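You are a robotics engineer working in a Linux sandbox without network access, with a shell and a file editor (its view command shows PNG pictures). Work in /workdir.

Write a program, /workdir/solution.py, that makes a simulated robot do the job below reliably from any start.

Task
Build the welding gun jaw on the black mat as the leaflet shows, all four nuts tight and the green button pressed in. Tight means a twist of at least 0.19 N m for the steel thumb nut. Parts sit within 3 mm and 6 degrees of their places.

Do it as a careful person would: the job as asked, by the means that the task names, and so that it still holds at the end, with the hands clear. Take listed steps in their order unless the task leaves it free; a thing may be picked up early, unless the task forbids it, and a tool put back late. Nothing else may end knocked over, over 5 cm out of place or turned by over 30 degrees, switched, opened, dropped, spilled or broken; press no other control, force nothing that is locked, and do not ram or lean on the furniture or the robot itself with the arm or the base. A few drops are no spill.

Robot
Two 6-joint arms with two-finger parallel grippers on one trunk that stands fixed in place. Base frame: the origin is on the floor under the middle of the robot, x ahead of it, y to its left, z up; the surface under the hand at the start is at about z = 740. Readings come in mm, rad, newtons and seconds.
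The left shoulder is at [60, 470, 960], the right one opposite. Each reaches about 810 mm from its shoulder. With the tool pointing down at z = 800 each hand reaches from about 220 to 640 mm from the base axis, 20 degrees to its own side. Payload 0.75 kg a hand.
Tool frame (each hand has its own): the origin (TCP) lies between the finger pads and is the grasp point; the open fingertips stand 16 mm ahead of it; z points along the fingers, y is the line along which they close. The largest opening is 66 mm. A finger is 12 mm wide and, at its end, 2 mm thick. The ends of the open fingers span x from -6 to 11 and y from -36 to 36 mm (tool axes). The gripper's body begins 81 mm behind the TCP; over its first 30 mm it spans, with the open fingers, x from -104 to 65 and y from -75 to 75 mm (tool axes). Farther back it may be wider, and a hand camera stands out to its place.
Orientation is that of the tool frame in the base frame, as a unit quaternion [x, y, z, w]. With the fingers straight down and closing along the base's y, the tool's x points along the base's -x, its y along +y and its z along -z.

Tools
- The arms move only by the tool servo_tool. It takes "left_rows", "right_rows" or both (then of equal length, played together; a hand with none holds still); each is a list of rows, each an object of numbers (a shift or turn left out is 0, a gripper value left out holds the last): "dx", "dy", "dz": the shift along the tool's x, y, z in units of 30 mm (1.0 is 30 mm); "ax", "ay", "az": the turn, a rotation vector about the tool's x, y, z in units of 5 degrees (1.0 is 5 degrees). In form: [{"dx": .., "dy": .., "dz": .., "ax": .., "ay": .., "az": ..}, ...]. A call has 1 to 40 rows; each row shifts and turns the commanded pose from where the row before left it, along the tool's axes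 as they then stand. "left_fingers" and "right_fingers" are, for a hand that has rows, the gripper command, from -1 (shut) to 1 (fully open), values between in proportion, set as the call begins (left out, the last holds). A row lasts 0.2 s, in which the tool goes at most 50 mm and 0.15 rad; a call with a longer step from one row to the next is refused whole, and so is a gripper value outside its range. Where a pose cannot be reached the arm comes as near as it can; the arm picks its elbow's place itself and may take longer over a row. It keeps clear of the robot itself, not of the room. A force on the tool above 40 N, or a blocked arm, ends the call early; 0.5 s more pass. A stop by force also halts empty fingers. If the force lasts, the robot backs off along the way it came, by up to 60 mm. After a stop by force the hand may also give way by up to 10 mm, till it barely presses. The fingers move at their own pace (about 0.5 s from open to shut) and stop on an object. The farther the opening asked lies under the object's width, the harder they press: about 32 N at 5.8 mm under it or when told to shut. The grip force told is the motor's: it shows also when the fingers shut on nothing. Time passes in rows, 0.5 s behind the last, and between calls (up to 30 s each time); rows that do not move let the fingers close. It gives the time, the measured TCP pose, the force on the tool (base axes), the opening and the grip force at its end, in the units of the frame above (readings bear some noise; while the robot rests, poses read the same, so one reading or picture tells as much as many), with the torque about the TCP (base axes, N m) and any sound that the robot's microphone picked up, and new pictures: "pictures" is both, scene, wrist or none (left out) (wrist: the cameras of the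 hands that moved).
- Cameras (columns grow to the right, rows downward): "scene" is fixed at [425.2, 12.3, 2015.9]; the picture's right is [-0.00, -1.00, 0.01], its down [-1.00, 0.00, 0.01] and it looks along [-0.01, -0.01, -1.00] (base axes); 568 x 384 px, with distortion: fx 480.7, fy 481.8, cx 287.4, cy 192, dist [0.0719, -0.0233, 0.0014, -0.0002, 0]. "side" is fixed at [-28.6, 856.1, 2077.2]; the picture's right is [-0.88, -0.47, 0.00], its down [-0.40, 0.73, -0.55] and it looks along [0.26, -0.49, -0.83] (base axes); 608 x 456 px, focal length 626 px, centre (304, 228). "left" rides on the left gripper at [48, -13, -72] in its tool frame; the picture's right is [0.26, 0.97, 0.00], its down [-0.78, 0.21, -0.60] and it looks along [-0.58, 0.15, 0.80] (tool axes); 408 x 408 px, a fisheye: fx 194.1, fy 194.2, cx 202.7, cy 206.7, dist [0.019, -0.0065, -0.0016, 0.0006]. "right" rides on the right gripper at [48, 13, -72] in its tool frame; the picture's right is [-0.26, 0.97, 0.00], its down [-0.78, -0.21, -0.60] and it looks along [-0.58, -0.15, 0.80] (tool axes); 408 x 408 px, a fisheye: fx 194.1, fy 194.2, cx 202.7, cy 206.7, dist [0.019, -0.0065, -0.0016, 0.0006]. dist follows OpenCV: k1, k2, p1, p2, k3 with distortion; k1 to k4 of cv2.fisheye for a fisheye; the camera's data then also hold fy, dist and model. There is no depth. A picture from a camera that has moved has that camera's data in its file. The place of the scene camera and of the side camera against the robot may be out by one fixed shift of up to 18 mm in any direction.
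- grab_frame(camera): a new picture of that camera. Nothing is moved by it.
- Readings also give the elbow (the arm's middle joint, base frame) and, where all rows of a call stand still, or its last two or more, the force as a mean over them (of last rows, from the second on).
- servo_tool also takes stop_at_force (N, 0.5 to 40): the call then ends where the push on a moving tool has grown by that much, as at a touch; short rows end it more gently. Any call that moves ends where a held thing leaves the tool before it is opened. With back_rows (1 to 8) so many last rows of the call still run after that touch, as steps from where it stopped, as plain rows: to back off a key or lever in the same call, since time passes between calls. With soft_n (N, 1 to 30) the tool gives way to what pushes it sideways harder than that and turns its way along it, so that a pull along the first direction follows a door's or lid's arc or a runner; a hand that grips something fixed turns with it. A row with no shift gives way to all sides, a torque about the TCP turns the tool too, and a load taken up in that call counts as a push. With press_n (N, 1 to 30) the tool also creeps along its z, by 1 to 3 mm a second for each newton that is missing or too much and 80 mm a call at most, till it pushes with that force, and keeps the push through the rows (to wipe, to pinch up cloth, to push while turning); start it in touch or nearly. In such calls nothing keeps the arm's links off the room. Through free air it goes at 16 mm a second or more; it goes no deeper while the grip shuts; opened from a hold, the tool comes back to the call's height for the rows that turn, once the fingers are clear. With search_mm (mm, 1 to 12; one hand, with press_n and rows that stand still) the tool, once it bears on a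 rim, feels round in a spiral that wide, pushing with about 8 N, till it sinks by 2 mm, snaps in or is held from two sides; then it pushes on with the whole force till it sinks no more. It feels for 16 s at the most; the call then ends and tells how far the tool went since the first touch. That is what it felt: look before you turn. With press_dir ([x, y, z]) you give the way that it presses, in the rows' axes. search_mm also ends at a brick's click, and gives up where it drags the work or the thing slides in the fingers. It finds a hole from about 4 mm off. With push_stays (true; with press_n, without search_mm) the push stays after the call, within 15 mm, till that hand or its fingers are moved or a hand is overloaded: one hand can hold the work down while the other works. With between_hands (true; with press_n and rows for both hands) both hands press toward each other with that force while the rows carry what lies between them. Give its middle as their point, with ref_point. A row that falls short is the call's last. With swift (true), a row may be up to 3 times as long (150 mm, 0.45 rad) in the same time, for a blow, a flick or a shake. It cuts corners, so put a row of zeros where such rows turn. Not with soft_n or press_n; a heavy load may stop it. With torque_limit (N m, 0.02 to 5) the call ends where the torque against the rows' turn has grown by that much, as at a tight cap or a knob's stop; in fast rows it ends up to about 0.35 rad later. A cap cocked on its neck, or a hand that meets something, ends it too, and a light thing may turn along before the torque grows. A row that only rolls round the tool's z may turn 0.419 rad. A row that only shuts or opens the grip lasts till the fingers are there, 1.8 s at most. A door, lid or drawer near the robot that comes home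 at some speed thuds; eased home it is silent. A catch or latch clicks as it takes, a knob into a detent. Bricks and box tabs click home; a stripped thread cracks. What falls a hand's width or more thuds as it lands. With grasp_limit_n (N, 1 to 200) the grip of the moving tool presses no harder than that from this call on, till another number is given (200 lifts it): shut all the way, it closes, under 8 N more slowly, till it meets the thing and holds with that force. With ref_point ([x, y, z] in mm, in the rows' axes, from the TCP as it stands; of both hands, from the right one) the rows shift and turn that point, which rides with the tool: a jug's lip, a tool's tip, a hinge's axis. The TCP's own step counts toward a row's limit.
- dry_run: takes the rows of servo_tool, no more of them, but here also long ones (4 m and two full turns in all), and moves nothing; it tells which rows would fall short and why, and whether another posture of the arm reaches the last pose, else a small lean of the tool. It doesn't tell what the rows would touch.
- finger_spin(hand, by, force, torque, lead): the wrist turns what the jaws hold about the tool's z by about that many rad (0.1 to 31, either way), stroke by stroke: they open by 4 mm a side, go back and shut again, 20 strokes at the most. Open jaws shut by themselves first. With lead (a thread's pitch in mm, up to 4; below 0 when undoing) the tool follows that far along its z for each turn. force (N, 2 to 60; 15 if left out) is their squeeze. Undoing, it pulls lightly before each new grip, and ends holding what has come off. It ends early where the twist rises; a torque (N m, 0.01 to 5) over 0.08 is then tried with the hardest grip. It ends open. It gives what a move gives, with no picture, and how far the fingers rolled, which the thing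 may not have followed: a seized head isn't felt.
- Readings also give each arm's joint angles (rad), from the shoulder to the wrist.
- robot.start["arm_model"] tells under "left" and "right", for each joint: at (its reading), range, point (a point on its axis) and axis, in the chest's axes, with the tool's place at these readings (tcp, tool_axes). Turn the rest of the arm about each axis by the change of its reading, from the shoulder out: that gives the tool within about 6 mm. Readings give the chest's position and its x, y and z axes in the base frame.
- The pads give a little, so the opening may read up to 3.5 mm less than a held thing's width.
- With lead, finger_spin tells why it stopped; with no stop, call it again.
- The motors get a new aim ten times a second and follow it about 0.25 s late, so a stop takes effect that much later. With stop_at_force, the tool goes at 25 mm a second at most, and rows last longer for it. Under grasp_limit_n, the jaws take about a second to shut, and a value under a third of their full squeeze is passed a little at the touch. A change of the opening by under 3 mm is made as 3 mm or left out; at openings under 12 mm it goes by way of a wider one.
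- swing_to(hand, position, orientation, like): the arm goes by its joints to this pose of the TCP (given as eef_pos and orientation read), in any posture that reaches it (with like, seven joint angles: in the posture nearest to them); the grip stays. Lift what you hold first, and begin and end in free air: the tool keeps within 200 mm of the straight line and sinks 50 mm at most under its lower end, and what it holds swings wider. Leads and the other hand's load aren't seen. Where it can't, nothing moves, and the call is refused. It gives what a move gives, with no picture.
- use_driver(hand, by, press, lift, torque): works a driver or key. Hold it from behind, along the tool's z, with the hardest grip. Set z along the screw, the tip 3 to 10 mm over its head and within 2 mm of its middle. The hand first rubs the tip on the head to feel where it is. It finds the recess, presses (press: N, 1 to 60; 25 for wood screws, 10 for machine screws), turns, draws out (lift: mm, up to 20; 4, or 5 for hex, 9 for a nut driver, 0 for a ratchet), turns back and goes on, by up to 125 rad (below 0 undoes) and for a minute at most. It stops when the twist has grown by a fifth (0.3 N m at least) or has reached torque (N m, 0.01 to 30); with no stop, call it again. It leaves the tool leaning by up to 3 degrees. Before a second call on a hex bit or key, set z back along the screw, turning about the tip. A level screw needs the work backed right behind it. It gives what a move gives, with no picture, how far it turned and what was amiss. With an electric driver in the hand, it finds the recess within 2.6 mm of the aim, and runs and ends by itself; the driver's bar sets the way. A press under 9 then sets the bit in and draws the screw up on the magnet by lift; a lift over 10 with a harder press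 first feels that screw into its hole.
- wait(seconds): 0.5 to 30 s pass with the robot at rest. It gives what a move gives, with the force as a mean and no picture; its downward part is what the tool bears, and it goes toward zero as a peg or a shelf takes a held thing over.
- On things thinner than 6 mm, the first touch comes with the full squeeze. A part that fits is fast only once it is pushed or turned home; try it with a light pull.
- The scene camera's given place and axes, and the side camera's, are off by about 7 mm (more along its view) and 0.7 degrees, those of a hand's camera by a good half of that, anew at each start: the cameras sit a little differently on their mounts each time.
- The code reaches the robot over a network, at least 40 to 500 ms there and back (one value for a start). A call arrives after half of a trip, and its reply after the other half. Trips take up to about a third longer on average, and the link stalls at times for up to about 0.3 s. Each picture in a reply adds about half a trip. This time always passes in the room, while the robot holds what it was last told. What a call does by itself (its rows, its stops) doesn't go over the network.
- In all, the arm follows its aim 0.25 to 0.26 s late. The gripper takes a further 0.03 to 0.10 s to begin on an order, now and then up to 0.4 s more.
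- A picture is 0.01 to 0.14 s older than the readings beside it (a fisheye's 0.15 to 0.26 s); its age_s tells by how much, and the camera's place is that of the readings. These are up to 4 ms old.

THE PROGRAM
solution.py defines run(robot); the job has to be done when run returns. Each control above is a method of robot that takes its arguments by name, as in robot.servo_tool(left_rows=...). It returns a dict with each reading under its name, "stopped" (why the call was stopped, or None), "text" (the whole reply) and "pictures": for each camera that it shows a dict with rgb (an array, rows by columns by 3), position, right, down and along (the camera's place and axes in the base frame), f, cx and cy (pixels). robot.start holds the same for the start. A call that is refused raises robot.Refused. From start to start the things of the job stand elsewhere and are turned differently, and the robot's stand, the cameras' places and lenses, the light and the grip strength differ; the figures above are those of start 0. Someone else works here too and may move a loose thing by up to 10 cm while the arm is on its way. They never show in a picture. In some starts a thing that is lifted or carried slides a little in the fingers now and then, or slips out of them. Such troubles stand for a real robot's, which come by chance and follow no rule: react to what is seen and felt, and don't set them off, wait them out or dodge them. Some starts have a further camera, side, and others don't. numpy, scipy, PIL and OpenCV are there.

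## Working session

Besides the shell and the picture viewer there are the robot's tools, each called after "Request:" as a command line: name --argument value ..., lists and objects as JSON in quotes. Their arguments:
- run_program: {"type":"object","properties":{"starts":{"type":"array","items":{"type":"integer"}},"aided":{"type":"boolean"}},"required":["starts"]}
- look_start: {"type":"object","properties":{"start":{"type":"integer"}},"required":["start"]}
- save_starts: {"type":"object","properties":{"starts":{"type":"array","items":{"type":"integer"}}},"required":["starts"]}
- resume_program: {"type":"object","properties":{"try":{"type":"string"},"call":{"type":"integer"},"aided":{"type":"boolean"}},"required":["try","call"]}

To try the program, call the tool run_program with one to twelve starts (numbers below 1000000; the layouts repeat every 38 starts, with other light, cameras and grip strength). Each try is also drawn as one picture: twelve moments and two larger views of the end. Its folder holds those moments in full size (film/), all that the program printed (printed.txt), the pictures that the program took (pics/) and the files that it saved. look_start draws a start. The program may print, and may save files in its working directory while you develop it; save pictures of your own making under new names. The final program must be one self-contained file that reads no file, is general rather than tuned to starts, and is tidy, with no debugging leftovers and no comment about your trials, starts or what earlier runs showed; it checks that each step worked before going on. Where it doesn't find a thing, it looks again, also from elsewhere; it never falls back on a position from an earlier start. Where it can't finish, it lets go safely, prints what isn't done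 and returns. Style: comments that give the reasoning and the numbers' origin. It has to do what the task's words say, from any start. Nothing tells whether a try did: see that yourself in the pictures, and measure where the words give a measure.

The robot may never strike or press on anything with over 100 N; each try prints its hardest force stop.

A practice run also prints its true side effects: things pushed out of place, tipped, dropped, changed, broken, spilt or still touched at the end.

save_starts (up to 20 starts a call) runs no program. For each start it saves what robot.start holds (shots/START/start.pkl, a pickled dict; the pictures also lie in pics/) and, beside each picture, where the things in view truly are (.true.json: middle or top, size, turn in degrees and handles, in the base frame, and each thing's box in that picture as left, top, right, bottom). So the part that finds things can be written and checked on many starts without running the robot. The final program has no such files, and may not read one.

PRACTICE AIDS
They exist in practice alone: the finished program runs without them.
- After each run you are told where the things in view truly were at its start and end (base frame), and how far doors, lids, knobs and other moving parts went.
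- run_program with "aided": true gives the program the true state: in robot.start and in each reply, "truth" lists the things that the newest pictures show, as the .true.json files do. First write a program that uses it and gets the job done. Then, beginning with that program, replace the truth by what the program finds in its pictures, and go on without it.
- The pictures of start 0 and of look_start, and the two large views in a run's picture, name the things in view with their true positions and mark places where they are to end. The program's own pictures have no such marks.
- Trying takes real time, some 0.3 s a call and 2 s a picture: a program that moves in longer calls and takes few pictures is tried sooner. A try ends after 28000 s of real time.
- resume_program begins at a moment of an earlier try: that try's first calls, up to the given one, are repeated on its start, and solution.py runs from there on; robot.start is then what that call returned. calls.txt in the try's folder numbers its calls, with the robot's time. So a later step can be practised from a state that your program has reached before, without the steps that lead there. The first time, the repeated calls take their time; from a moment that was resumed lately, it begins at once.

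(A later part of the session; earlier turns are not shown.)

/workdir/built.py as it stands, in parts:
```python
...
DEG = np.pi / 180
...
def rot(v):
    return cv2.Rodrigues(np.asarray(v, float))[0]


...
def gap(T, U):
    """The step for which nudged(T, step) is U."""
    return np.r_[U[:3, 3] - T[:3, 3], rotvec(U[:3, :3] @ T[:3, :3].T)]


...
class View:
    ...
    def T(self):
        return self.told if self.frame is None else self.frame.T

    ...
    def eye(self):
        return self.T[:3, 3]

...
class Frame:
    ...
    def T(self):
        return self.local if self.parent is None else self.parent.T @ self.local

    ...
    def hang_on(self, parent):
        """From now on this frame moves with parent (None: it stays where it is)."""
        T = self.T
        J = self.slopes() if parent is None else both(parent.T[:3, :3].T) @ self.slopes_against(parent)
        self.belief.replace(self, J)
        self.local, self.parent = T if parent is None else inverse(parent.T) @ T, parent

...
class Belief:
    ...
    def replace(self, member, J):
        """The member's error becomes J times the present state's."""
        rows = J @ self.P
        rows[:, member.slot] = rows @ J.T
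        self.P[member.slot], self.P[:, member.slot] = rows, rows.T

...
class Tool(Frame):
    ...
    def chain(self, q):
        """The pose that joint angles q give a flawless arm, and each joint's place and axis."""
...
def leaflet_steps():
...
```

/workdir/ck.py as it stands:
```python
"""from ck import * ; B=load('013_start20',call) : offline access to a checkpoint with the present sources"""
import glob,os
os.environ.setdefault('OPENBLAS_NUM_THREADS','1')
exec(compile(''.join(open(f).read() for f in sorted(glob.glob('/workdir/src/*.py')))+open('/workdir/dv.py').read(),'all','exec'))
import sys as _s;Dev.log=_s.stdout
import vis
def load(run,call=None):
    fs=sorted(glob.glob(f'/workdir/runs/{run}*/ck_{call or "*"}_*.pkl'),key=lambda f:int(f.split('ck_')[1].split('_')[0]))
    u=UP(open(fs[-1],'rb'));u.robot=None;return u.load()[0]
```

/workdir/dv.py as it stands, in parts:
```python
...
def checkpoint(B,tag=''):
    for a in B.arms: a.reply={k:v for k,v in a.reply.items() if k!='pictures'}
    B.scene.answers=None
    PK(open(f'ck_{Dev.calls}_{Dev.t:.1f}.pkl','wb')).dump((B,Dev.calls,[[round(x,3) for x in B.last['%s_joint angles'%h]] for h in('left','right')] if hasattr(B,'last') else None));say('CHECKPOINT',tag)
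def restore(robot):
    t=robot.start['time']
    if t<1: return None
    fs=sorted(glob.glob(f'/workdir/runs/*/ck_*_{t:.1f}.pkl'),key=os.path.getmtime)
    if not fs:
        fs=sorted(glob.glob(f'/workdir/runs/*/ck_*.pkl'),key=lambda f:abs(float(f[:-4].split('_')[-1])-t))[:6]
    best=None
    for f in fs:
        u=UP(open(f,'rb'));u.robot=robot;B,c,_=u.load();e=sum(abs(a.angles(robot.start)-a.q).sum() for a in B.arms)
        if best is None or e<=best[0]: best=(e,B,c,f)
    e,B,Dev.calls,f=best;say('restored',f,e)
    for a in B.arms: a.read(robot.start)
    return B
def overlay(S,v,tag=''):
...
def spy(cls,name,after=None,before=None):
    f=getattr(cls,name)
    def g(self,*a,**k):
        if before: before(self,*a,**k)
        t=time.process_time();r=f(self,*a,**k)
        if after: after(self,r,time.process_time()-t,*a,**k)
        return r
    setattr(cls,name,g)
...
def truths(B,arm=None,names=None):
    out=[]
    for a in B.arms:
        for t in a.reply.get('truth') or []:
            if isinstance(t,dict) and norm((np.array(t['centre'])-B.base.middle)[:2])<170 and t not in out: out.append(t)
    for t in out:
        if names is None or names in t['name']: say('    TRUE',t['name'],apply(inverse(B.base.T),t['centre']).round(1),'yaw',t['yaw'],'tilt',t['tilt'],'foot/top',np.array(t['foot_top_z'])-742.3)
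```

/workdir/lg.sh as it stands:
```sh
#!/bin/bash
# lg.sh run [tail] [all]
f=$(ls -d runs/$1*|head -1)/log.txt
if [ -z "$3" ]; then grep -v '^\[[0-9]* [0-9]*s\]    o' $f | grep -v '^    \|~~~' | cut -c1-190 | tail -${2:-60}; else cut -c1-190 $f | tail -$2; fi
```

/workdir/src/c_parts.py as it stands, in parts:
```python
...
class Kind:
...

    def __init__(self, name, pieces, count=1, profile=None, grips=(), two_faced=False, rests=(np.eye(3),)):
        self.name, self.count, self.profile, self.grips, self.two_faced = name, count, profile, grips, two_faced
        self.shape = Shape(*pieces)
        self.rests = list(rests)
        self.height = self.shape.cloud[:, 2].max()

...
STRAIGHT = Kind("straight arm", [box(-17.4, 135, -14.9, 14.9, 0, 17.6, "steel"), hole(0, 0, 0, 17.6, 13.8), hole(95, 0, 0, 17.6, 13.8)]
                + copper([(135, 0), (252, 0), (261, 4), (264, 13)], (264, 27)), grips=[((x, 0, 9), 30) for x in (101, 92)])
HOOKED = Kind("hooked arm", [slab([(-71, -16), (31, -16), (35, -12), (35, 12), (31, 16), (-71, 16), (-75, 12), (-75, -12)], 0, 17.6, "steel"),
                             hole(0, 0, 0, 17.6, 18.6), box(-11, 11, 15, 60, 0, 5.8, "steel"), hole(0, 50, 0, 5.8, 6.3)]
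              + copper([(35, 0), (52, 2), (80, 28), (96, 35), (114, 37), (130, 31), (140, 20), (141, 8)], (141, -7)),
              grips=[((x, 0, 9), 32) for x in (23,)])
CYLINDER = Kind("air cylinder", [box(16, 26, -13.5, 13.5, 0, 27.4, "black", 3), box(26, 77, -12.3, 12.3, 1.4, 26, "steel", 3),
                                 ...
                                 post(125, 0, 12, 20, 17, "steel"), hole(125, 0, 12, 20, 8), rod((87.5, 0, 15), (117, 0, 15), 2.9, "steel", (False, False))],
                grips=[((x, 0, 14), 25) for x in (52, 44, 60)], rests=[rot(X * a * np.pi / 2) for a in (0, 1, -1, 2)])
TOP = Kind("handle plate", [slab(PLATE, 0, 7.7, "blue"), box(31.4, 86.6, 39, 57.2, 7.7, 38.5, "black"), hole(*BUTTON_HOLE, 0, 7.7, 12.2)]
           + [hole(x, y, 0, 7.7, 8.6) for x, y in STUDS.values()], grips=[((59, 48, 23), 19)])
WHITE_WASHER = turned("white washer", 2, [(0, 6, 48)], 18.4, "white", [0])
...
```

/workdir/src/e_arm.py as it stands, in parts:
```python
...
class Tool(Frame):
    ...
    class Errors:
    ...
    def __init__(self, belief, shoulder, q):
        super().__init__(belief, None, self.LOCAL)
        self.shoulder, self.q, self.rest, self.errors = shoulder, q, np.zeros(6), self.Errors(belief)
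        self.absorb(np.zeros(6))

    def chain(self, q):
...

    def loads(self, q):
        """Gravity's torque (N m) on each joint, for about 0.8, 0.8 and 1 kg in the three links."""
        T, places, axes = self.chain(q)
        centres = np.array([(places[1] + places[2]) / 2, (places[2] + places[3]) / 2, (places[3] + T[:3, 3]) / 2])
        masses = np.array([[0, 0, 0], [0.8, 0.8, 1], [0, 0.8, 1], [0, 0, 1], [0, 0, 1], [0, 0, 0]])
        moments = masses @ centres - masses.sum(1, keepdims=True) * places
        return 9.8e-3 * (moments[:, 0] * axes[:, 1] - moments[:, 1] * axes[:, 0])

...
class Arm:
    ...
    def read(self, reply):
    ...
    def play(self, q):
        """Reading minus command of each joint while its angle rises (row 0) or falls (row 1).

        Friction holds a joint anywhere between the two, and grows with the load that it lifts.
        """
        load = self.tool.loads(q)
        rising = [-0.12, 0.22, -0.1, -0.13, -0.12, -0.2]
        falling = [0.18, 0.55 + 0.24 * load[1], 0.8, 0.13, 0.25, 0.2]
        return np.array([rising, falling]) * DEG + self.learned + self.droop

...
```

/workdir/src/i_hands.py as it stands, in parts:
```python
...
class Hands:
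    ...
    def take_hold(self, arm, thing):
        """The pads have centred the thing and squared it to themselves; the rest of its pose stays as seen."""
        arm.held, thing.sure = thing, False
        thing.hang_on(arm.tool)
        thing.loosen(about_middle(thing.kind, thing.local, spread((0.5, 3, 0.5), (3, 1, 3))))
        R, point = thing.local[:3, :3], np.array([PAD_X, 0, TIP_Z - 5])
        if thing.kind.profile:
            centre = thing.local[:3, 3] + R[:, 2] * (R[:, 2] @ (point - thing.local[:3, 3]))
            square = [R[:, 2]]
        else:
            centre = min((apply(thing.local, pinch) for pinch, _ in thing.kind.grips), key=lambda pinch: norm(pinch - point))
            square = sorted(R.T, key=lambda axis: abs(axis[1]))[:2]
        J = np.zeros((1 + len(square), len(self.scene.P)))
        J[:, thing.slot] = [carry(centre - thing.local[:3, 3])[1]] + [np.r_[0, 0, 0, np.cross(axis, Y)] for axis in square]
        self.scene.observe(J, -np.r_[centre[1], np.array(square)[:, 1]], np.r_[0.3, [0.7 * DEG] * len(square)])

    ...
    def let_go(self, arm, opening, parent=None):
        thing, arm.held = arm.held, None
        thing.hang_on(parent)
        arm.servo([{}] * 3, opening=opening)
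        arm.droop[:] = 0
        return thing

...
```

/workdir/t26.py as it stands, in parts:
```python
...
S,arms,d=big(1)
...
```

View /workdir/v/a.png

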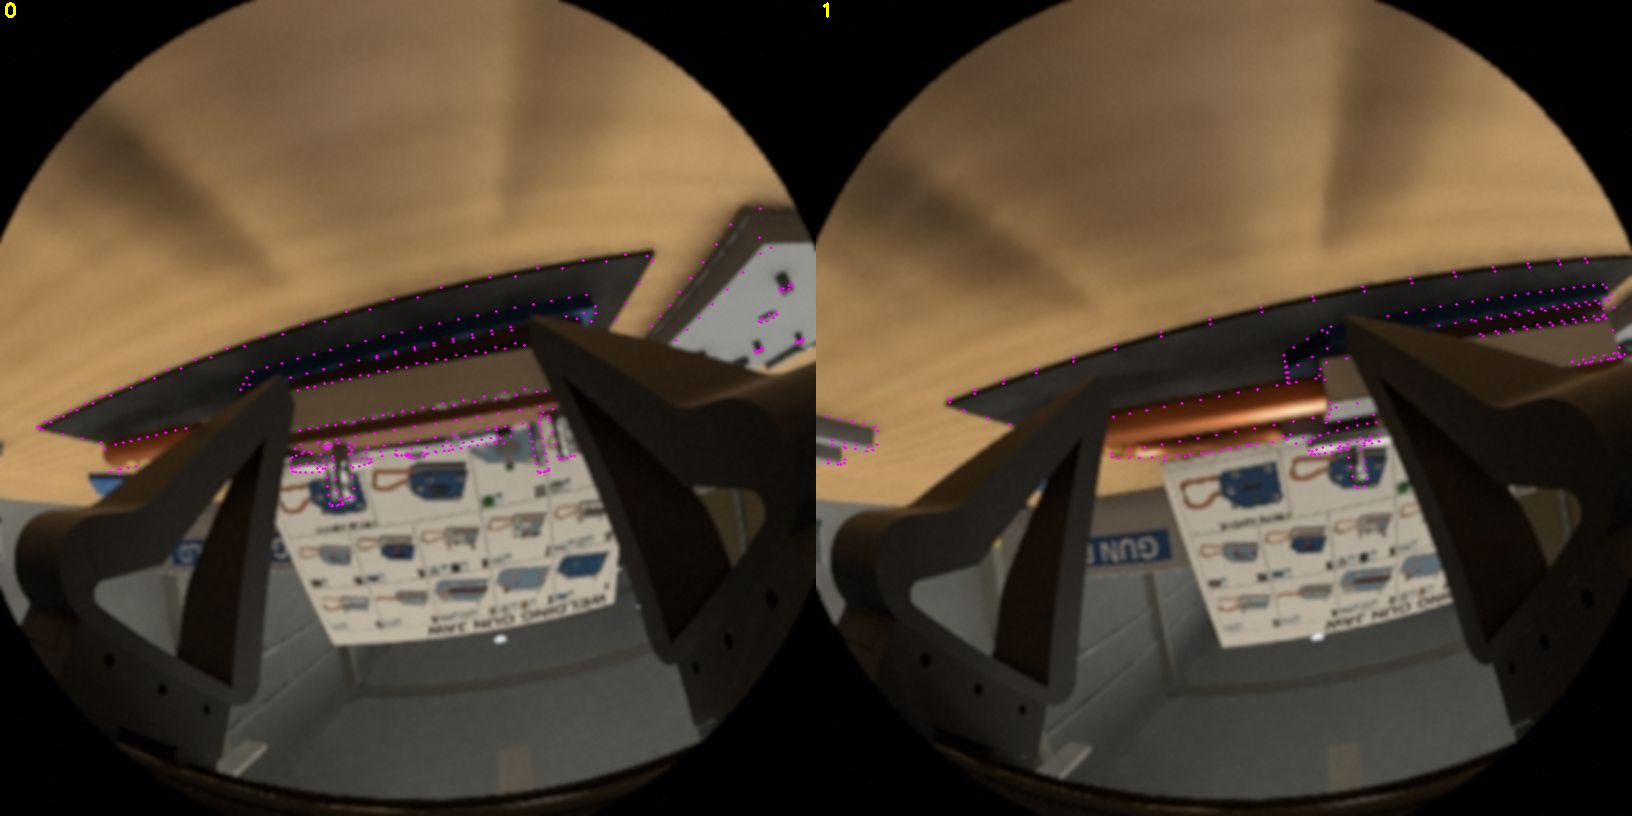

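```bash
cd /workdir; cat t26.py; cat > t27.py <<'E'
from ck import *
import pickle
B=load('016_start1');T=B.arms[0].tool
for run in ('016_start1','017_start1'):
  M=pickle.load(open(f'runs/{run}/moves.pkl','rb'));last={}
  for m in M:
    p=last.get(m['side']);last[m['side']]=m
    if p is None or m['call']<84 or 112<m['call']<143 or m['call']>200: continue
    e=gap(T.chain(m['path'][-1])[0],T.chain(m['q'])[0])[:3]
    print(m['call'],m['side'][0],(m['held'] or '-')[:5].ljust(5),'F' if m['free'] else 'c',len(m['path']),'dq',((m['path'][-1]-p['q'])/DEG).round(1)[:5],'q-cmd',((m['q']-m['cmd'])/DEG).round(1)[:5],'miss',((m['q']-m['path'][-1])/DEG).round(1)[:5],'mm',e.round(1))
E
python3 t27.py | sed 's/  */ /g'
```

```text
from dev import *
S,arms,d=big(1)
ims=[]
for v in [v for v in S.views if v.arm.side=='left'][11:15]:
    im=cv2.resize((np.clip(v.rgb/255*2.5,0,1)**.7*255).astype(np.uint8),None,fx=2.5,fy=2.5,interpolation=cv2.INTER_CUBIC)
    for x,z,c in((182,835,(255,0,0)),(182,770,(0,255,0))):
        for p in v.pixels(np.array([(x,y,z) for y in range(-600,600,12)],float)): cv2.circle(im,tuple(np.round((p+.5)*2.5-.5).astype(int)),1,c,-1)
    ims.append(im[350:950,:])
vis.save('a',vis.mont(ims,2))
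84 r - F 14 dq [10.2 0.1 0.1 -0.1 0.1] q-cmd [-0.2 0.4 -0.2 0.1 0.2] miss [-0.1 0.1 0.1 0.1 0.3] mm [-1.4 -1.2 -0.9]
85 r - F 16 dq [ -0.2 16.2 -7.6 -10. -5.6] q-cmd [-0. 0.3 0.5 -0.2 0.1] miss [-0.2 -0.1 -0. -0.3 -0.3] mm [ 2.2 -0.5 0.5]
86 r - c 3 dq [ 0.1 4.9 0.3 -1. -4.5] q-cmd [-0.1 -0.2 -0.1 0.3 0.7] miss [ 0.1 -0.5 0.1 0.4 0.4] mm [-1.3 0.2 2.3]
87 r - c 1 dq [ 0. 0.5 -0. -0.4 -0.5] q-cmd [-0.1 -0.1 0. -0.1 0.2] miss [ 0.1 -0.4 0.2 -0. -0.1] mm [0. 0.7 1.7]
89 r brown c 2 dq [ 0.1 -5.7 -0.5 1.4 6.1] q-cmd [-0. 1.9 0.3 0.1 0. ] miss [ 0.2 0.2 -0.2 0.2 0.1] mm [ 0.2 1.6 -0.2]
91 r brown F 32 dq [ 23.3 39. -81.3 14.2 32.9] q-cmd [-0.3 0.6 0.7 0.1 -0.1] miss [-0.1 0.3 0.1 0.2 0. ] mm [-0.2 -1.4 -3.9]
92 r brown F 1 dq [ 0.2 0.2 1.9 -0.3 -2.3] q-cmd [-0.3 0.4 0.4 0.3 -0.1] miss [-0.1 -0. 0.7 0.3 -0.4] mm [-1.2 -1.1 -3. ]
93 r brown c 2 dq [ 0.2 2. 0.5 -0.4 -2.7] q-cmd [-0.3 0.5 -0.1 0.2 0.2] miss [ 0. 0.1 -0.2 0.3 0. ] mm [-0.5 1. 0.2]
94 r brown c 5 dq [-0.1 0.7 0.2 -0.4 -0.8] q-cmd [ 0. 0. -0. 0.3 0.4] miss [ 0.1 -0.4 -0.1 0.4 0.3] mm [-1.1 1.9 5. ]
95 r brown c 15 dq [-0.1 0.3 0.2 -0.2 -0.2] q-cmd [ 0. 3.7 -1. 0.2 0.5] miss [-0. 0.7 -1.1 0.3 0.4] mm [ 0.2 1.9 -1.4]
96 r brown c 5 dq [ 0. 1.4 1.3 -0.2 -3. ] q-cmd [-0.2 0.5 -0.2 0.2 0.4] miss [-0.2 0.1 -0.3 0.3 0.3] mm [ 1. -0.5 0.7]
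98 r - c 2 dq [ 0. -2.1 -0.5 -0.1 2.7] q-cmd [-0. 3. 0.5 0.3 -0.1] miss [-0.1 0.1 -0.2 0.3 -0. ] mm [0.6 0.4 0.3]
99 r - F 18 dq [ 7. -36. 55.6 -5.2 -13.6] q-cmd [-0.3 2.4 -0.6 0.4 0.8] miss [-0.1 0.2 -0.6 0.5 0.6] mm [0.6 1.6 1.2]
100 r - F 13 dq [-4.5 -1.8 3.5 -0.3 -1.8] q-cmd [-0. 2.2 -0.4 0.1 0.5] miss [-0.1 -0.1 -0.1 0.1 -0. ] mm [0.8 0.5 0.9]
101 r - F 7 dq [ 6.7 16.3 -16.6 0.2 0.6] q-cmd [-0.3 0.5 0.5 0. -0. ] miss [-0. 0. 0.1 0. -0.1] mm [ 0.1 -0.3 -0.7]
102 r - c 3 dq [ 0.1 3.8 0.2 -0. -4.1] q-cmd [-0.2 0.2 0. 0. 0.1] miss [ 0. -0.2 0.3 0. -0.3] mm [-0.6 -0.2 0.4]
104 r strai c 2 dq [ 0. -4. -0.3 -0. 4.4] q-cmd [-0.2 3.1 0.7 0. 0.2] miss [0.1 0.6 0.2 0. 0.1] mm [-2.4 -2.6 -5.7]
105 r strai F 15 dq [ -9.5 15.8 -41.6 -0.4 25.7] q-cmd [ 0. 0.7 1.3 0.1 -0.4] miss [-0. 0.3 0.8 0. -0.4] mm [-1.6 -2.3 -7. ]
106 r strai F 1 dq [-0.2 0.4 0.6 0.2 -1.6] q-cmd [ 0.1 0.7 0.3 -0.2 0.1] miss [ 0. 0.1 0.3 -0.2 -0.3] mm [-0.3 -1. -3.1]
107 r strai c 2 dq [-0.1 1.6 1.2 0.2 -3.1] q-cmd [ 0.1 1.1 -0.5 -0.2 0.8] miss [ 0.1 0.4 -0.6 -0.2 0.6] mm [-0. -0.5 -1.4]
108 r strai c 4 dq [-0.1 0.1 1. 0.3 -1.6] q-cmd [ 0.1 0.8 -0. 0.1 0.5] miss [ 0.1 0.2 -0.1 0.1 0.3] mm [-1.1 -0.3 -0.8]
109 r strai c 4 dq [ 0. 1.8 0.4 -0.2 -2.4] q-cmd [-0. 0.3 0.2 0. 0.7] miss [ 0.1 -0.3 0.1 -0.1 0.5] mm [-1.2 -0.7 2.5]
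111 r - c 2 dq [ 0. -2. -0.5 0. 2.1] q-cmd [-0. 3.3 0.1 0.1 0.4] miss [-0. 0.4 -0.8 0.1 0.6] mm [ 0.2 0.5 -0.1]
112 r - F 28 dq [-86. -63.3 61.3 0.1 0.9] q-cmd [ 0.4 1.3 -0.2 -0.2 0.6] miss [ 0.3 -0.2 -0.2 -0.2 0.4] mm [0.2 1.2 2.3]
143 l - F 6 dq [ -7.7 11.7 -0.4 -0.1 -10.8] q-cmd [ 0.1 -0.2 0.4 -0.2 0.7] miss [ 0.1 -0.2 -0.6 -0.1 0.6] mm [ 2.3 -2.3 2.8]
144 l - c 3 dq [-0.3 6.9 0.7 0.2 -7.6] q-cmd [ 0.2 -0.2 -0. 0.2 0.3] miss [ 0.1 -0.1 0.1 0.3 -0.1] mm [0.8 0.6 0.4]
146 l hooke c 2 dq [ 0. -7. -0.4 -0.1 7.3] q-cmd [ 0. 2. 0.8 0.1 -0. ] miss [0.1 0.4 0.2 0.2 0. ] mm [-1.2 2.6 -2.6]
148 l hooke F 29 dq [-13.6 35.8 -66.6 -1. 29.7] q-cmd [ 0.3 0.7 0.6 0. -0.4] miss [ 0.2 0.7 0.8 0.1 -0.8] mm [ -0.1 4.6 -10.2]
149 l hooke c 2 dq [-0.3 2.3 -0.7 -0. -2.2] q-cmd [ 0.3 0.5 0.5 -0. 0.7] miss [ 0.2 0.2 -0.3 0. 0.7] mm [ 0.9 1.7 -0.1]
151 l - c 2 dq [ 0. -2.5 -0.2 0. 2.4] q-cmd [0.1 3. 0.4 0.1 0.1] miss [-0. 0.2 -0.4 0.1 0.3] mm [ 0.4 -0.4 0.2]
152 l - F 18 dq [ -4.7 -16.3 16.8 0.4 -0.7] q-cmd [ 0.2 2.6 -0.1 -0.1 0.3] miss [ 0. 0.1 -0.3 -0.1 0.2] mm [ 0.5 -1. 1.1]
153 l - F 13 dq [ 6.1 -0.4 1. -0.1 -0.7] q-cmd [-0.1 2.6 -0. 0.2 0.2] miss [ 0.1 0. -0.1 0.2 -0. ] mm [1.7 0.6 0.1]
154 l - F 28 dq [ 90.5 -37.4 23.5 -0.1 14.5] q-cmd [-0.1 1.5 -0.2 0.2 0.2] miss [ 0. -0.2 -0.2 0.3 0.3] mm [-0.7 0.7 2.2]
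157 r - c 3 dq [-0.1 2.7 1. -0. -3.6] q-cmd [ 0.1 0.3 0.2 -0.1 -0.1] miss [ 0. -0.3 0.5 -0.1 -0.5] mm [ 0. -0.3 0.2]
159 r hooke c 2 dq [ 0. -3.4 -0.3 0.1 3.8] q-cmd [-0. 3.9 0.6 -0. 0. ] miss [-0.1 1.1 -0.1 -0. 0.2] mm [-0.6 -3.5 -9.9]
161 r hooke F 28 dq [-15.3 -3.1 -5.6 -0.2 8.1] q-cmd [ 0.2 1. 0.8 0.1 -0.4] miss [ 0.1 0.5 0.9 0.1 -0.7] mm [-2.9 -1.1 -9.1]
162 r hooke F 1 dq [-0.1 0.6 -0.3 0.1 -1. ] q-cmd [ 0.2 0.4 1.1 -0.1 -0.3] miss [-0. -0.4 0.4 -0.1 -0.3] mm [ 0.2 -0.4 1.4]
163 r hooke c 3 dq [-0. 2.2 1. 0. -3. ] q-cmd [ 0. 0.7 0.2 -0.1 0.1] miss [-0.2 0.1 0.5 -0.1 0.3] mm [-1.3 -4. -3.3]
164 r hooke c 4 dq [ 0. 0.9 -0.7 0.3 -0.8] q-cmd [ 0. 1. 0.3 0. -0.1] miss [-0. 0.4 -0.4 0.1 0. ] mm [ 0.7 0.5 -1.6]
165 r hooke c 4 dq [ 2.3 8.4 -12.8 -5.9 10.8] q-cmd [-0.2 0.5 0.7 -0.1 -0.5] miss [-0. -0.1 0. -0.1 -0. ] mm [0.6 0. 1.1]
167 r - c 2 dq [ 0. -2.1 -0.7 0. 2.7] q-cmd [-0.1 3.3 -0.3 0.1 -0.3] miss [ 0.1 0.4 -1.2 0.1 -0. ] mm [1.8 4.1 1.3]
168 r - F 27 dq [-80.5 -67.1 69. 6. -7.8] q-cmd [ 0.6 1.7 -0.3 -0.3 0.2] miss [ 0.5 0.2 -0.1 -0.3 0.1] mm [ 1.1 1.3 -0.3]
170 l - F 15 dq [-44.7 35.5 -14.4 -0.5 -21.2] q-cmd [ 0.3 -0.1 1.5 -0.1 -0.2] miss [ 0. -0.4 0.9 -0.2 -0.5] mm [-2.9 0.5 -1. ]
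171 l - F 13 dq [-6.7 0.2 -0.6 0.2 0.2] q-cmd [ 0.2 0.1 1.1 -0.2 -0.3] miss [-0. 0.1 0.1 -0.2 -0.2] mm [-0.5 -0.8 -1. ]
172 l - F 9 dq [-5.1 4.2 -0.1 29.1 -8.8] q-cmd [ 0.2 0.4 0.5 -0.4 0.3] miss [-0. 0.3 -0.6 -0.4 0.2] mm [ 1.4 -1.3 -0.4]
173 l - c 3 dq [ 0.2 3.3 0.8 2. -3.6] q-cmd [-0.1 0.3 -0.2 -0.6 0.4] miss [ 0. -0. -0.2 -0.4 0.2] mm [ 0.4 -0.8 0.8]
175 l white c 2 dq [ 0. -4.2 -0.3 -1.7 4. ] q-cmd [-0.1 2.6 0.5 -0.1 -0.1] miss [ 0.1 0.1 -0.3 0. -0.1] mm [ 1.9 -0.1 0.8]
176 l white F 19 dq [-26.3 22.2 -48.4 -39.1 10.7] q-cmd [ 0.1 -0.2 1.6 0.2 -0.6] miss [-0.1 -0.5 1.6 0.3 -0.8] mm [-2.5 2.4 -4.3]
177 l white F 1 dq [ 0.2 2.3 -1.3 -0.8 -1.1] q-cmd [-0.2 0.3 1. 0.3 0.6] miss [ 0. 0.3 -0.1 0.2 0.8] mm [-1.5 2.6 -3.8]
178 l white c 2 dq [-0. 1.8 0.9 -0.8 -3.6] q-cmd [-0. 0.7 -0.3 0.4 0.7] miss [ 0. 0.5 -0.7 0.2 0.5] mm [ 0.6 0.4 -2.4]
179 l white c 3 dq [-0. 0.2 0.7 -0.3 -1.2] q-cmd [0.1 0.3 0.1 0.2 0.4] miss [ 0. 0.2 -0.3 0.1 0.2] mm [ 0.3 0.1 -0.4]
180 l white c 1 dq [-0.2 0.7 -2.1 1.2 2.1] q-cmd [ 0. 0.1 1.3 -0.1 -0.4] miss [-0.1 -0.1 0.3 -0. -0.3] mm [-1. -0.6 -0.7]
182 l - c 2 dq [ 0. -2. -0.9 0.4 2.8] q-cmd [ 0.1 3.1 0.4 0.2 -0.1] miss [-0. -0. -0.5 0.3 0. ] mm [ 1.8 -1. 3.2]
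183 l - F 25 dq [ 82.4 -64.6 65.6 10.4 19.7] q-cmd [-0.1 2. -0.6 0.1 -0.2] miss [ 0.1 0.3 -0.8 0.2 -0.1] mm [2.9 3.7 2.3]
185 r - F 18 dq [ 55.3 -1.1 33.3 0.3 -32.6] q-cmd [-0.1 1.1 -0.2 0.1 0.3] miss [-0.1 -0.2 0. 0.2 0.1] mm [-0.4 0. 0.8]
186 r - F 14 dq [10.2 3.3 -3.3 -0.4 -0. ] q-cmd [ 0.1 -0. 0.6 0.1 0.1] miss [ 0.1 -0.6 -0.3 0.1 -0.1] mm [2.3 2.5 3.6]
187 r - F 15 dq [ 2.2 16.9 -3.6 -11.1 -7.8] q-cmd [ 0. 0. 0.7 0. -0. ] miss [ 0. -0.2 0. -0. -0.2] mm [0.8 1. 1. ]
188 r - c 2 dq [-0.3 4.8 0.2 -1.2 -4.5] q-cmd [ 0.3 0.2 -0.1 -0. -0.1] miss [-0.1 0.1 0.2 -0. -0.2] mm [-0.9 -1.4 -1. ]
190 r brown c 2 dq [ 0. -6.8 -0.4 2.1 7.3] q-cmd [ 0.1 1.3 1.1 0.2 -0.5] miss [-0.2 0. 0.3 0.2 -0.3] mm [-1.3 -1.5 -1.2]
192 r brown F 30 dq [ 19. 46.4 -93.7 14.2 36.9] q-cmd [-0.2 0.5 0.9 -0.2 -0.3] miss [-0.2 0.3 0.2 -0.2 -0.1] mm [ 1.3 -2.4 -4.6]
193 r brown F 1 dq [ 0.2 0.5 0.8 0.2 -1.6] q-cmd [-0.1 0.5 0. -0.1 -0.2] miss [-0. 0.2 0.2 0. -0.3] mm [-0. -0.6 -3.1]
194 r brown c 2 dq [ 0. 1.4 1.5 0. -3.1] q-cmd [-0.1 0.2 0.4 -0.2 -0. ] miss [-0. -0.2 0.5 -0. 0. ] mm [-0.7 -1.9 -0.8]
195 r brown c 4 dq [ 0.3 0.5 0.3 -0.7 -1.4] q-cmd [-0.1 0.5 -0.2 0.1 0.7] miss [-0.1 0.1 -0.1 0.1 0.7] mm [-1. -1.9 -0.4]
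196 r brown c 1 dq [ 0.1 -0.5 0.6 -0.2 -1.1] q-cmd [-0.1 3. -0.5 -0.1 0.4] miss [-0. 0.3 -0.4 -0. 0.5] mm [-0.1 -0.8 -0.9]
198 r - c 2 dq [ 0.1 -2. -0.7 -0.2 2.8] q-cmd [-0.1 2.8 1.2 0.1 -0.3] miss [ 0.1 -0.1 0.3 0.1 -0.1] mm [-1.6 0.1 -0.8]
199 r - F 24 dq [-31.1 -46.8 75. -3.4 -22.7] q-cmd [-0.1 2. -0. 0.2 -0.2] miss [-0.3 0.2 0.1 0.2 -0.3] mm [ 0.3 -1.3 -1.8]
200 r - F 14 dq [-8.6 -0.2 -0.1 0.2 0.2] q-cmd [-0. 1.8 0.4 -0. 0. ] miss [-0.1 0. -0.4 0. 0.3] mm [ 1.8 -0. 1.5]
```

```bash
cd /workdir; ./lg.sh 014 200 all | head -24; python3 - <<'E'
from ck import *
print(STRAIGHT.shape.middle,HOOKED.shape.middle)
import json
for t in json.load(open(glob.glob('shots/1/pics/*scene.true.json')[0]))['things']: print(t['name'],t['size'])
E
cat src/c_parts.py | grep -n "^STRAIGHT" -A1; grep -n "STRAIGHT = " -A1 runs/014_start1/*.py 2>/dev/null | head
```

```text
[97 0s] restored /workdir/runs/013_start1/ck_97_311.6.pkl 0.024999999999999786
[97 0s] SEAT straight arm
[98 316s]    o0 r 0.85 s1.7 n9 F[ 2.65  4.7  -1.35] w65.9 z850 cpu0.1
[99 320s]    o1 r 0.93 s1.3 n7 F[ 2.58  4.01 -1.56] w65.9 z849 cpu0.0
[99 320s]    track straight arm 0.00
[99 320s]   SEARCH straight arm [289.04 -84.93 748.84]
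[100 322s]    o2 r 0.86 s1.3 n10 F[ 2.97  3.59 -0.79] w65.9 z874 cpu0.1
[101 325s]    o3 r 0.80 s1.5 n11 F[-2.02 -3.55 -0.51] w65.9 z875 cpu0.1
[102 328s]    o4 r 0.81 s1.2 n11 F[-2.39 -4.5  -0.26] w65.9 z874 cpu0.1
[103 330s]    o5 r 0.81 s1.1 n9 F[-2.53 -5.9  -0.36] w65.9 z871 cpu0.1
[104 334s]    o6 r 0.90 s1.4 n9 F[ 4.36  5.54 -0.94] w65.9 z874 cpu0.0
[104 334s]   found straight arm [282. -18. 749.]
[105 338s]    o7 r 0.88 s1.4 n8 F[0.94 1.4  1.68] w65.9 z848 cpu0.1
[106 342s]    o8 r 0.86 s0.9 n10 F[-2.31 -5.18  0.29] w65.9 z849 cpu0.0
[106 342s]   plan left cost 1.16 tilt 7 q6 24 open 46 rise 0.0  -> GOAL [403.  74. 757.] tilt 8 q6 39 open 46 rise 0.0  cpu0.0
[109 356s]    o9 l 0.97 s1.4 n4 F[-2.29  4.71  0.96] w45.8 z807 cpu0.0
[110 358s]    o10 l 0.96 s1.7 n5 F[-0.41  0.65  1.74] w45.8 z760 cpu0.0
[112 361s]   hold w29.8 mid [-51.06   4.3   18.58]
[113 363s]    o11 l 0.97 s1.1 n4 F[ 0.99 -2.03 -7.12] w29.8 z790 cpu0.0
[113 363s]   plan left cost 1.14  -> GOAL [403.  74. 757.] tilt 10 q6 41 open 47 rise 0.0  cpu0.0
[114 367s]    o12 l 0.87 s1.2 n3 F[-6.07  6.97 -4.14] w29.8 z836 cpu0.1
[115 370s]    o13 l 0.94 s1.9 n4 F[ 6.47 -7.5  -5.7 ] w29.8 z819 cpu0.0
[116 372s]    o14 l 0.85 s1.9 n4 F[ 0.38 -1.62  1.92] w29.8 z803 cpu0.1
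[116 372s]      miss [-0.47  0.15  6.53 -0.02  3.77 -0.28]
[126.95   4.3    8.8 ] [36.65 22.    8.8 ]
brown insulating strip [130.0, 30.0, 6.0]
white insulating sleeve [13.0, 13.0, 30.0]
white thrust washer [48.0, 48.0, 6.0]
brown insulating washer [24.0, 24.0, 5.0]
brown insulating strip [130.0, 30.0, 6.0]
white insulating sleeve [13.0, 13.0, 30.0]
white thrust washer [48.0, 48.0, 6.0]
brown insulating washer [24.0, 24.0, 5.0]
straight copper arm [290.0, 45.0, 22.0]
brass pivot bush [18.0, 18.0, 30.0]
hooked copper arm [226.0, 76.0, 23.0]
small air cylinder [145.0, 28.0, 28.0]
steel link pin [14.0, 14.0, 23.0]
black spacer [18.0, 18.0, 18.0]
blue handle plate [173.0, 136.0, 40.0]
green trigger button [20.0, 20.0, 19.0]
73:STRAIGHT = Kind("straight arm", [box(-17.4, 135, -14.9, 14.9, 0, 17.6, "steel"), hole(0, 0, 0, 17.6, 13.8), hole(95, 0, 0, 17.6, 13.8)]
74-                + copper([(135, 0), (252, 0), (261, 4), (264, 13)], (264, 27)), grips=[((x, 0, 9), 30) for x in (101, 92)])
493:STRAIGHT = Kind("straight arm", [box(-17.4, 135, -14.9, 14.9, 0, 17.6, "steel"), hole(0, 0, 0, 17.6, 13.8), hole(95, 0, 0, 17.6, 13.8)]
494-                + copper([(135, 0), (252, 0), (261, 4), (264, 13)], (264, 27)), grips=[((x, 0, 9), 30) for x in (72, 62, 50)])
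```

```bash
cd /workdir; python3 - <<'E'
p='src/c_parts.py';s=open(p).read()
s=s.replace('''grips=(), two_faced=False, rests=(np.eye(3),)):
        self.name, self.count, self.profile, self.grips, self.two_faced = name, count, profile, grips, two_faced''','''grips=(), two_faced=False, rests=(np.eye(3),), mass=0.0):
        self.name, self.count, self.profile, self.grips, self.two_faced, self.mass = name, count, profile, grips, two_faced, mass''')
s=s.replace("for x in (101, 92)])","for x in (106,)], mass=0.42)")
s=s.replace("for x in (23,)])","for x in (23,)], mass=0.4)")
s=s.replace("rests=[rot(X * a * np.pi / 2) for a in (0, 1, -1, 2)])","rests=[rot(X * a * np.pi / 2) for a in (0, 1, -1, 2)], mass=0.12)")
s=s.replace("grips=[((59, 48, 23), 19)])","grips=[((59, 48, 23), 19)], mass=0.4)")
open(p,'w').write(s)

p='src/e_arm.py';s=open(p).read()
s=s.replace('''        self.shoulder, self.q, self.rest, self.errors = shoulder, q, np.zeros(6), self.Errors(belief)
''','''        self.shoulder, self.q, self.rest, self.errors = shoulder, q, np.zeros(6), self.Errors(belief)
        self.payload = 0.0  # kg between the fingers
''')
s=s.replace('''    def loads(self, q):
        """Gravity's torque (N m) on each joint, for about 0.8, 0.8 and 1 kg in the three links."""
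        T, places, axes = self.chain(q)
        centres = np.array([(places[1] + places[2]) / 2, (places[2] + places[3]) / 2, (places[3] + T[:3, 3]) / 2])
        masses = np.array([[0, 0, 0], [0.8, 0.8, 1], [0, 0.8, 1], [0, 0, 1], [0, 0, 1], [0, 0, 0]])
''','''    def loads(self, q, links=1.0):
        """Gravity's torque (N m) on each joint, from the payload and about 0.8, 0.8 and 1 kg in the three links."""
        T, places, axes = self.chain(q)
        centres = np.array([(places[1] + places[2]) / 2, (places[2] + places[3]) / 2, (places[3] + T[:3, 3]) / 2, T[:3, 3]])
        masses = np.c_[links * np.array([[0, 0, 0], [0.8, 0.8, 1], [0, 0.8, 1], [0, 0, 1], [0, 0, 1], [0, 0, 0]]), np.full(6, self.payload)]
''')
s=s.replace('''        return np.array([rising, falling]) * DEG + self.learned + self.droop''','''        # The motors allow for the links' weight, but not for the payload's.
        yielding = self.tool.loads(q, 0) * (0, 0.2, 0.4, 0.6, 0.6, 0)
        return (np.array([rising, falling]) + yielding) * DEG + self.learned + self.droop''')
open(p,'w').write(s)

p='src/i_hands.py';s=open(p).read()
s=s.replace('''        arm.held, thing.sure = thing, False
        thing.hang_on(arm.tool)''','''        arm.held, arm.tool.payload, thing.sure = thing, thing.kind.mass, False
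        thing.hang_on(arm.tool)''')
s=s.replace('''        thing, arm.held = arm.held, None
''','''        thing, arm.held, arm.tool.payload = arm.held, None, 0.0
''')
open(p,'w').write(s)

p='dv.py';s=open(p).read()
s=s.replace("    for a in B.arms: a.read(robot.start)\n","    upgrade(B)\n    for a in B.arms: a.read(robot.start)\n")
s+='''
def upgrade(B):
    for a in B.arms: a.tool.__dict__.setdefault('payload',0.)
    for old,new in zip(B.seats,leaflet_steps()):
        t=old.thing;old.__dict__.update(new.__dict__);old.thing=t
spy(Builder,'fit',lambda s,r,dt,a,seat,end:truths(s,names=seat.kind.name.split()[-1] if seat.kind not in(STRAIGHT,HOOKED) else seat.kind.name.split()[0]))
'''
s=s.replace("out.append(t)\n    for t in out:","out.append(t)\n    for t in out:").replace("for a in B.arms:\n        for t in a.reply.get('truth') or []:","for a in [B.busy or B.arms[0]]:\n        for t in a.reply.get('truth') or []:")
open(p,'w').write(s)
p='ck.py';s=open(p).read()
s=s.replace("return u.load()[0]","B=u.load()[0];upgrade(B);return B")
open(p,'w').write(s)
E
```

```text
(no output)
```

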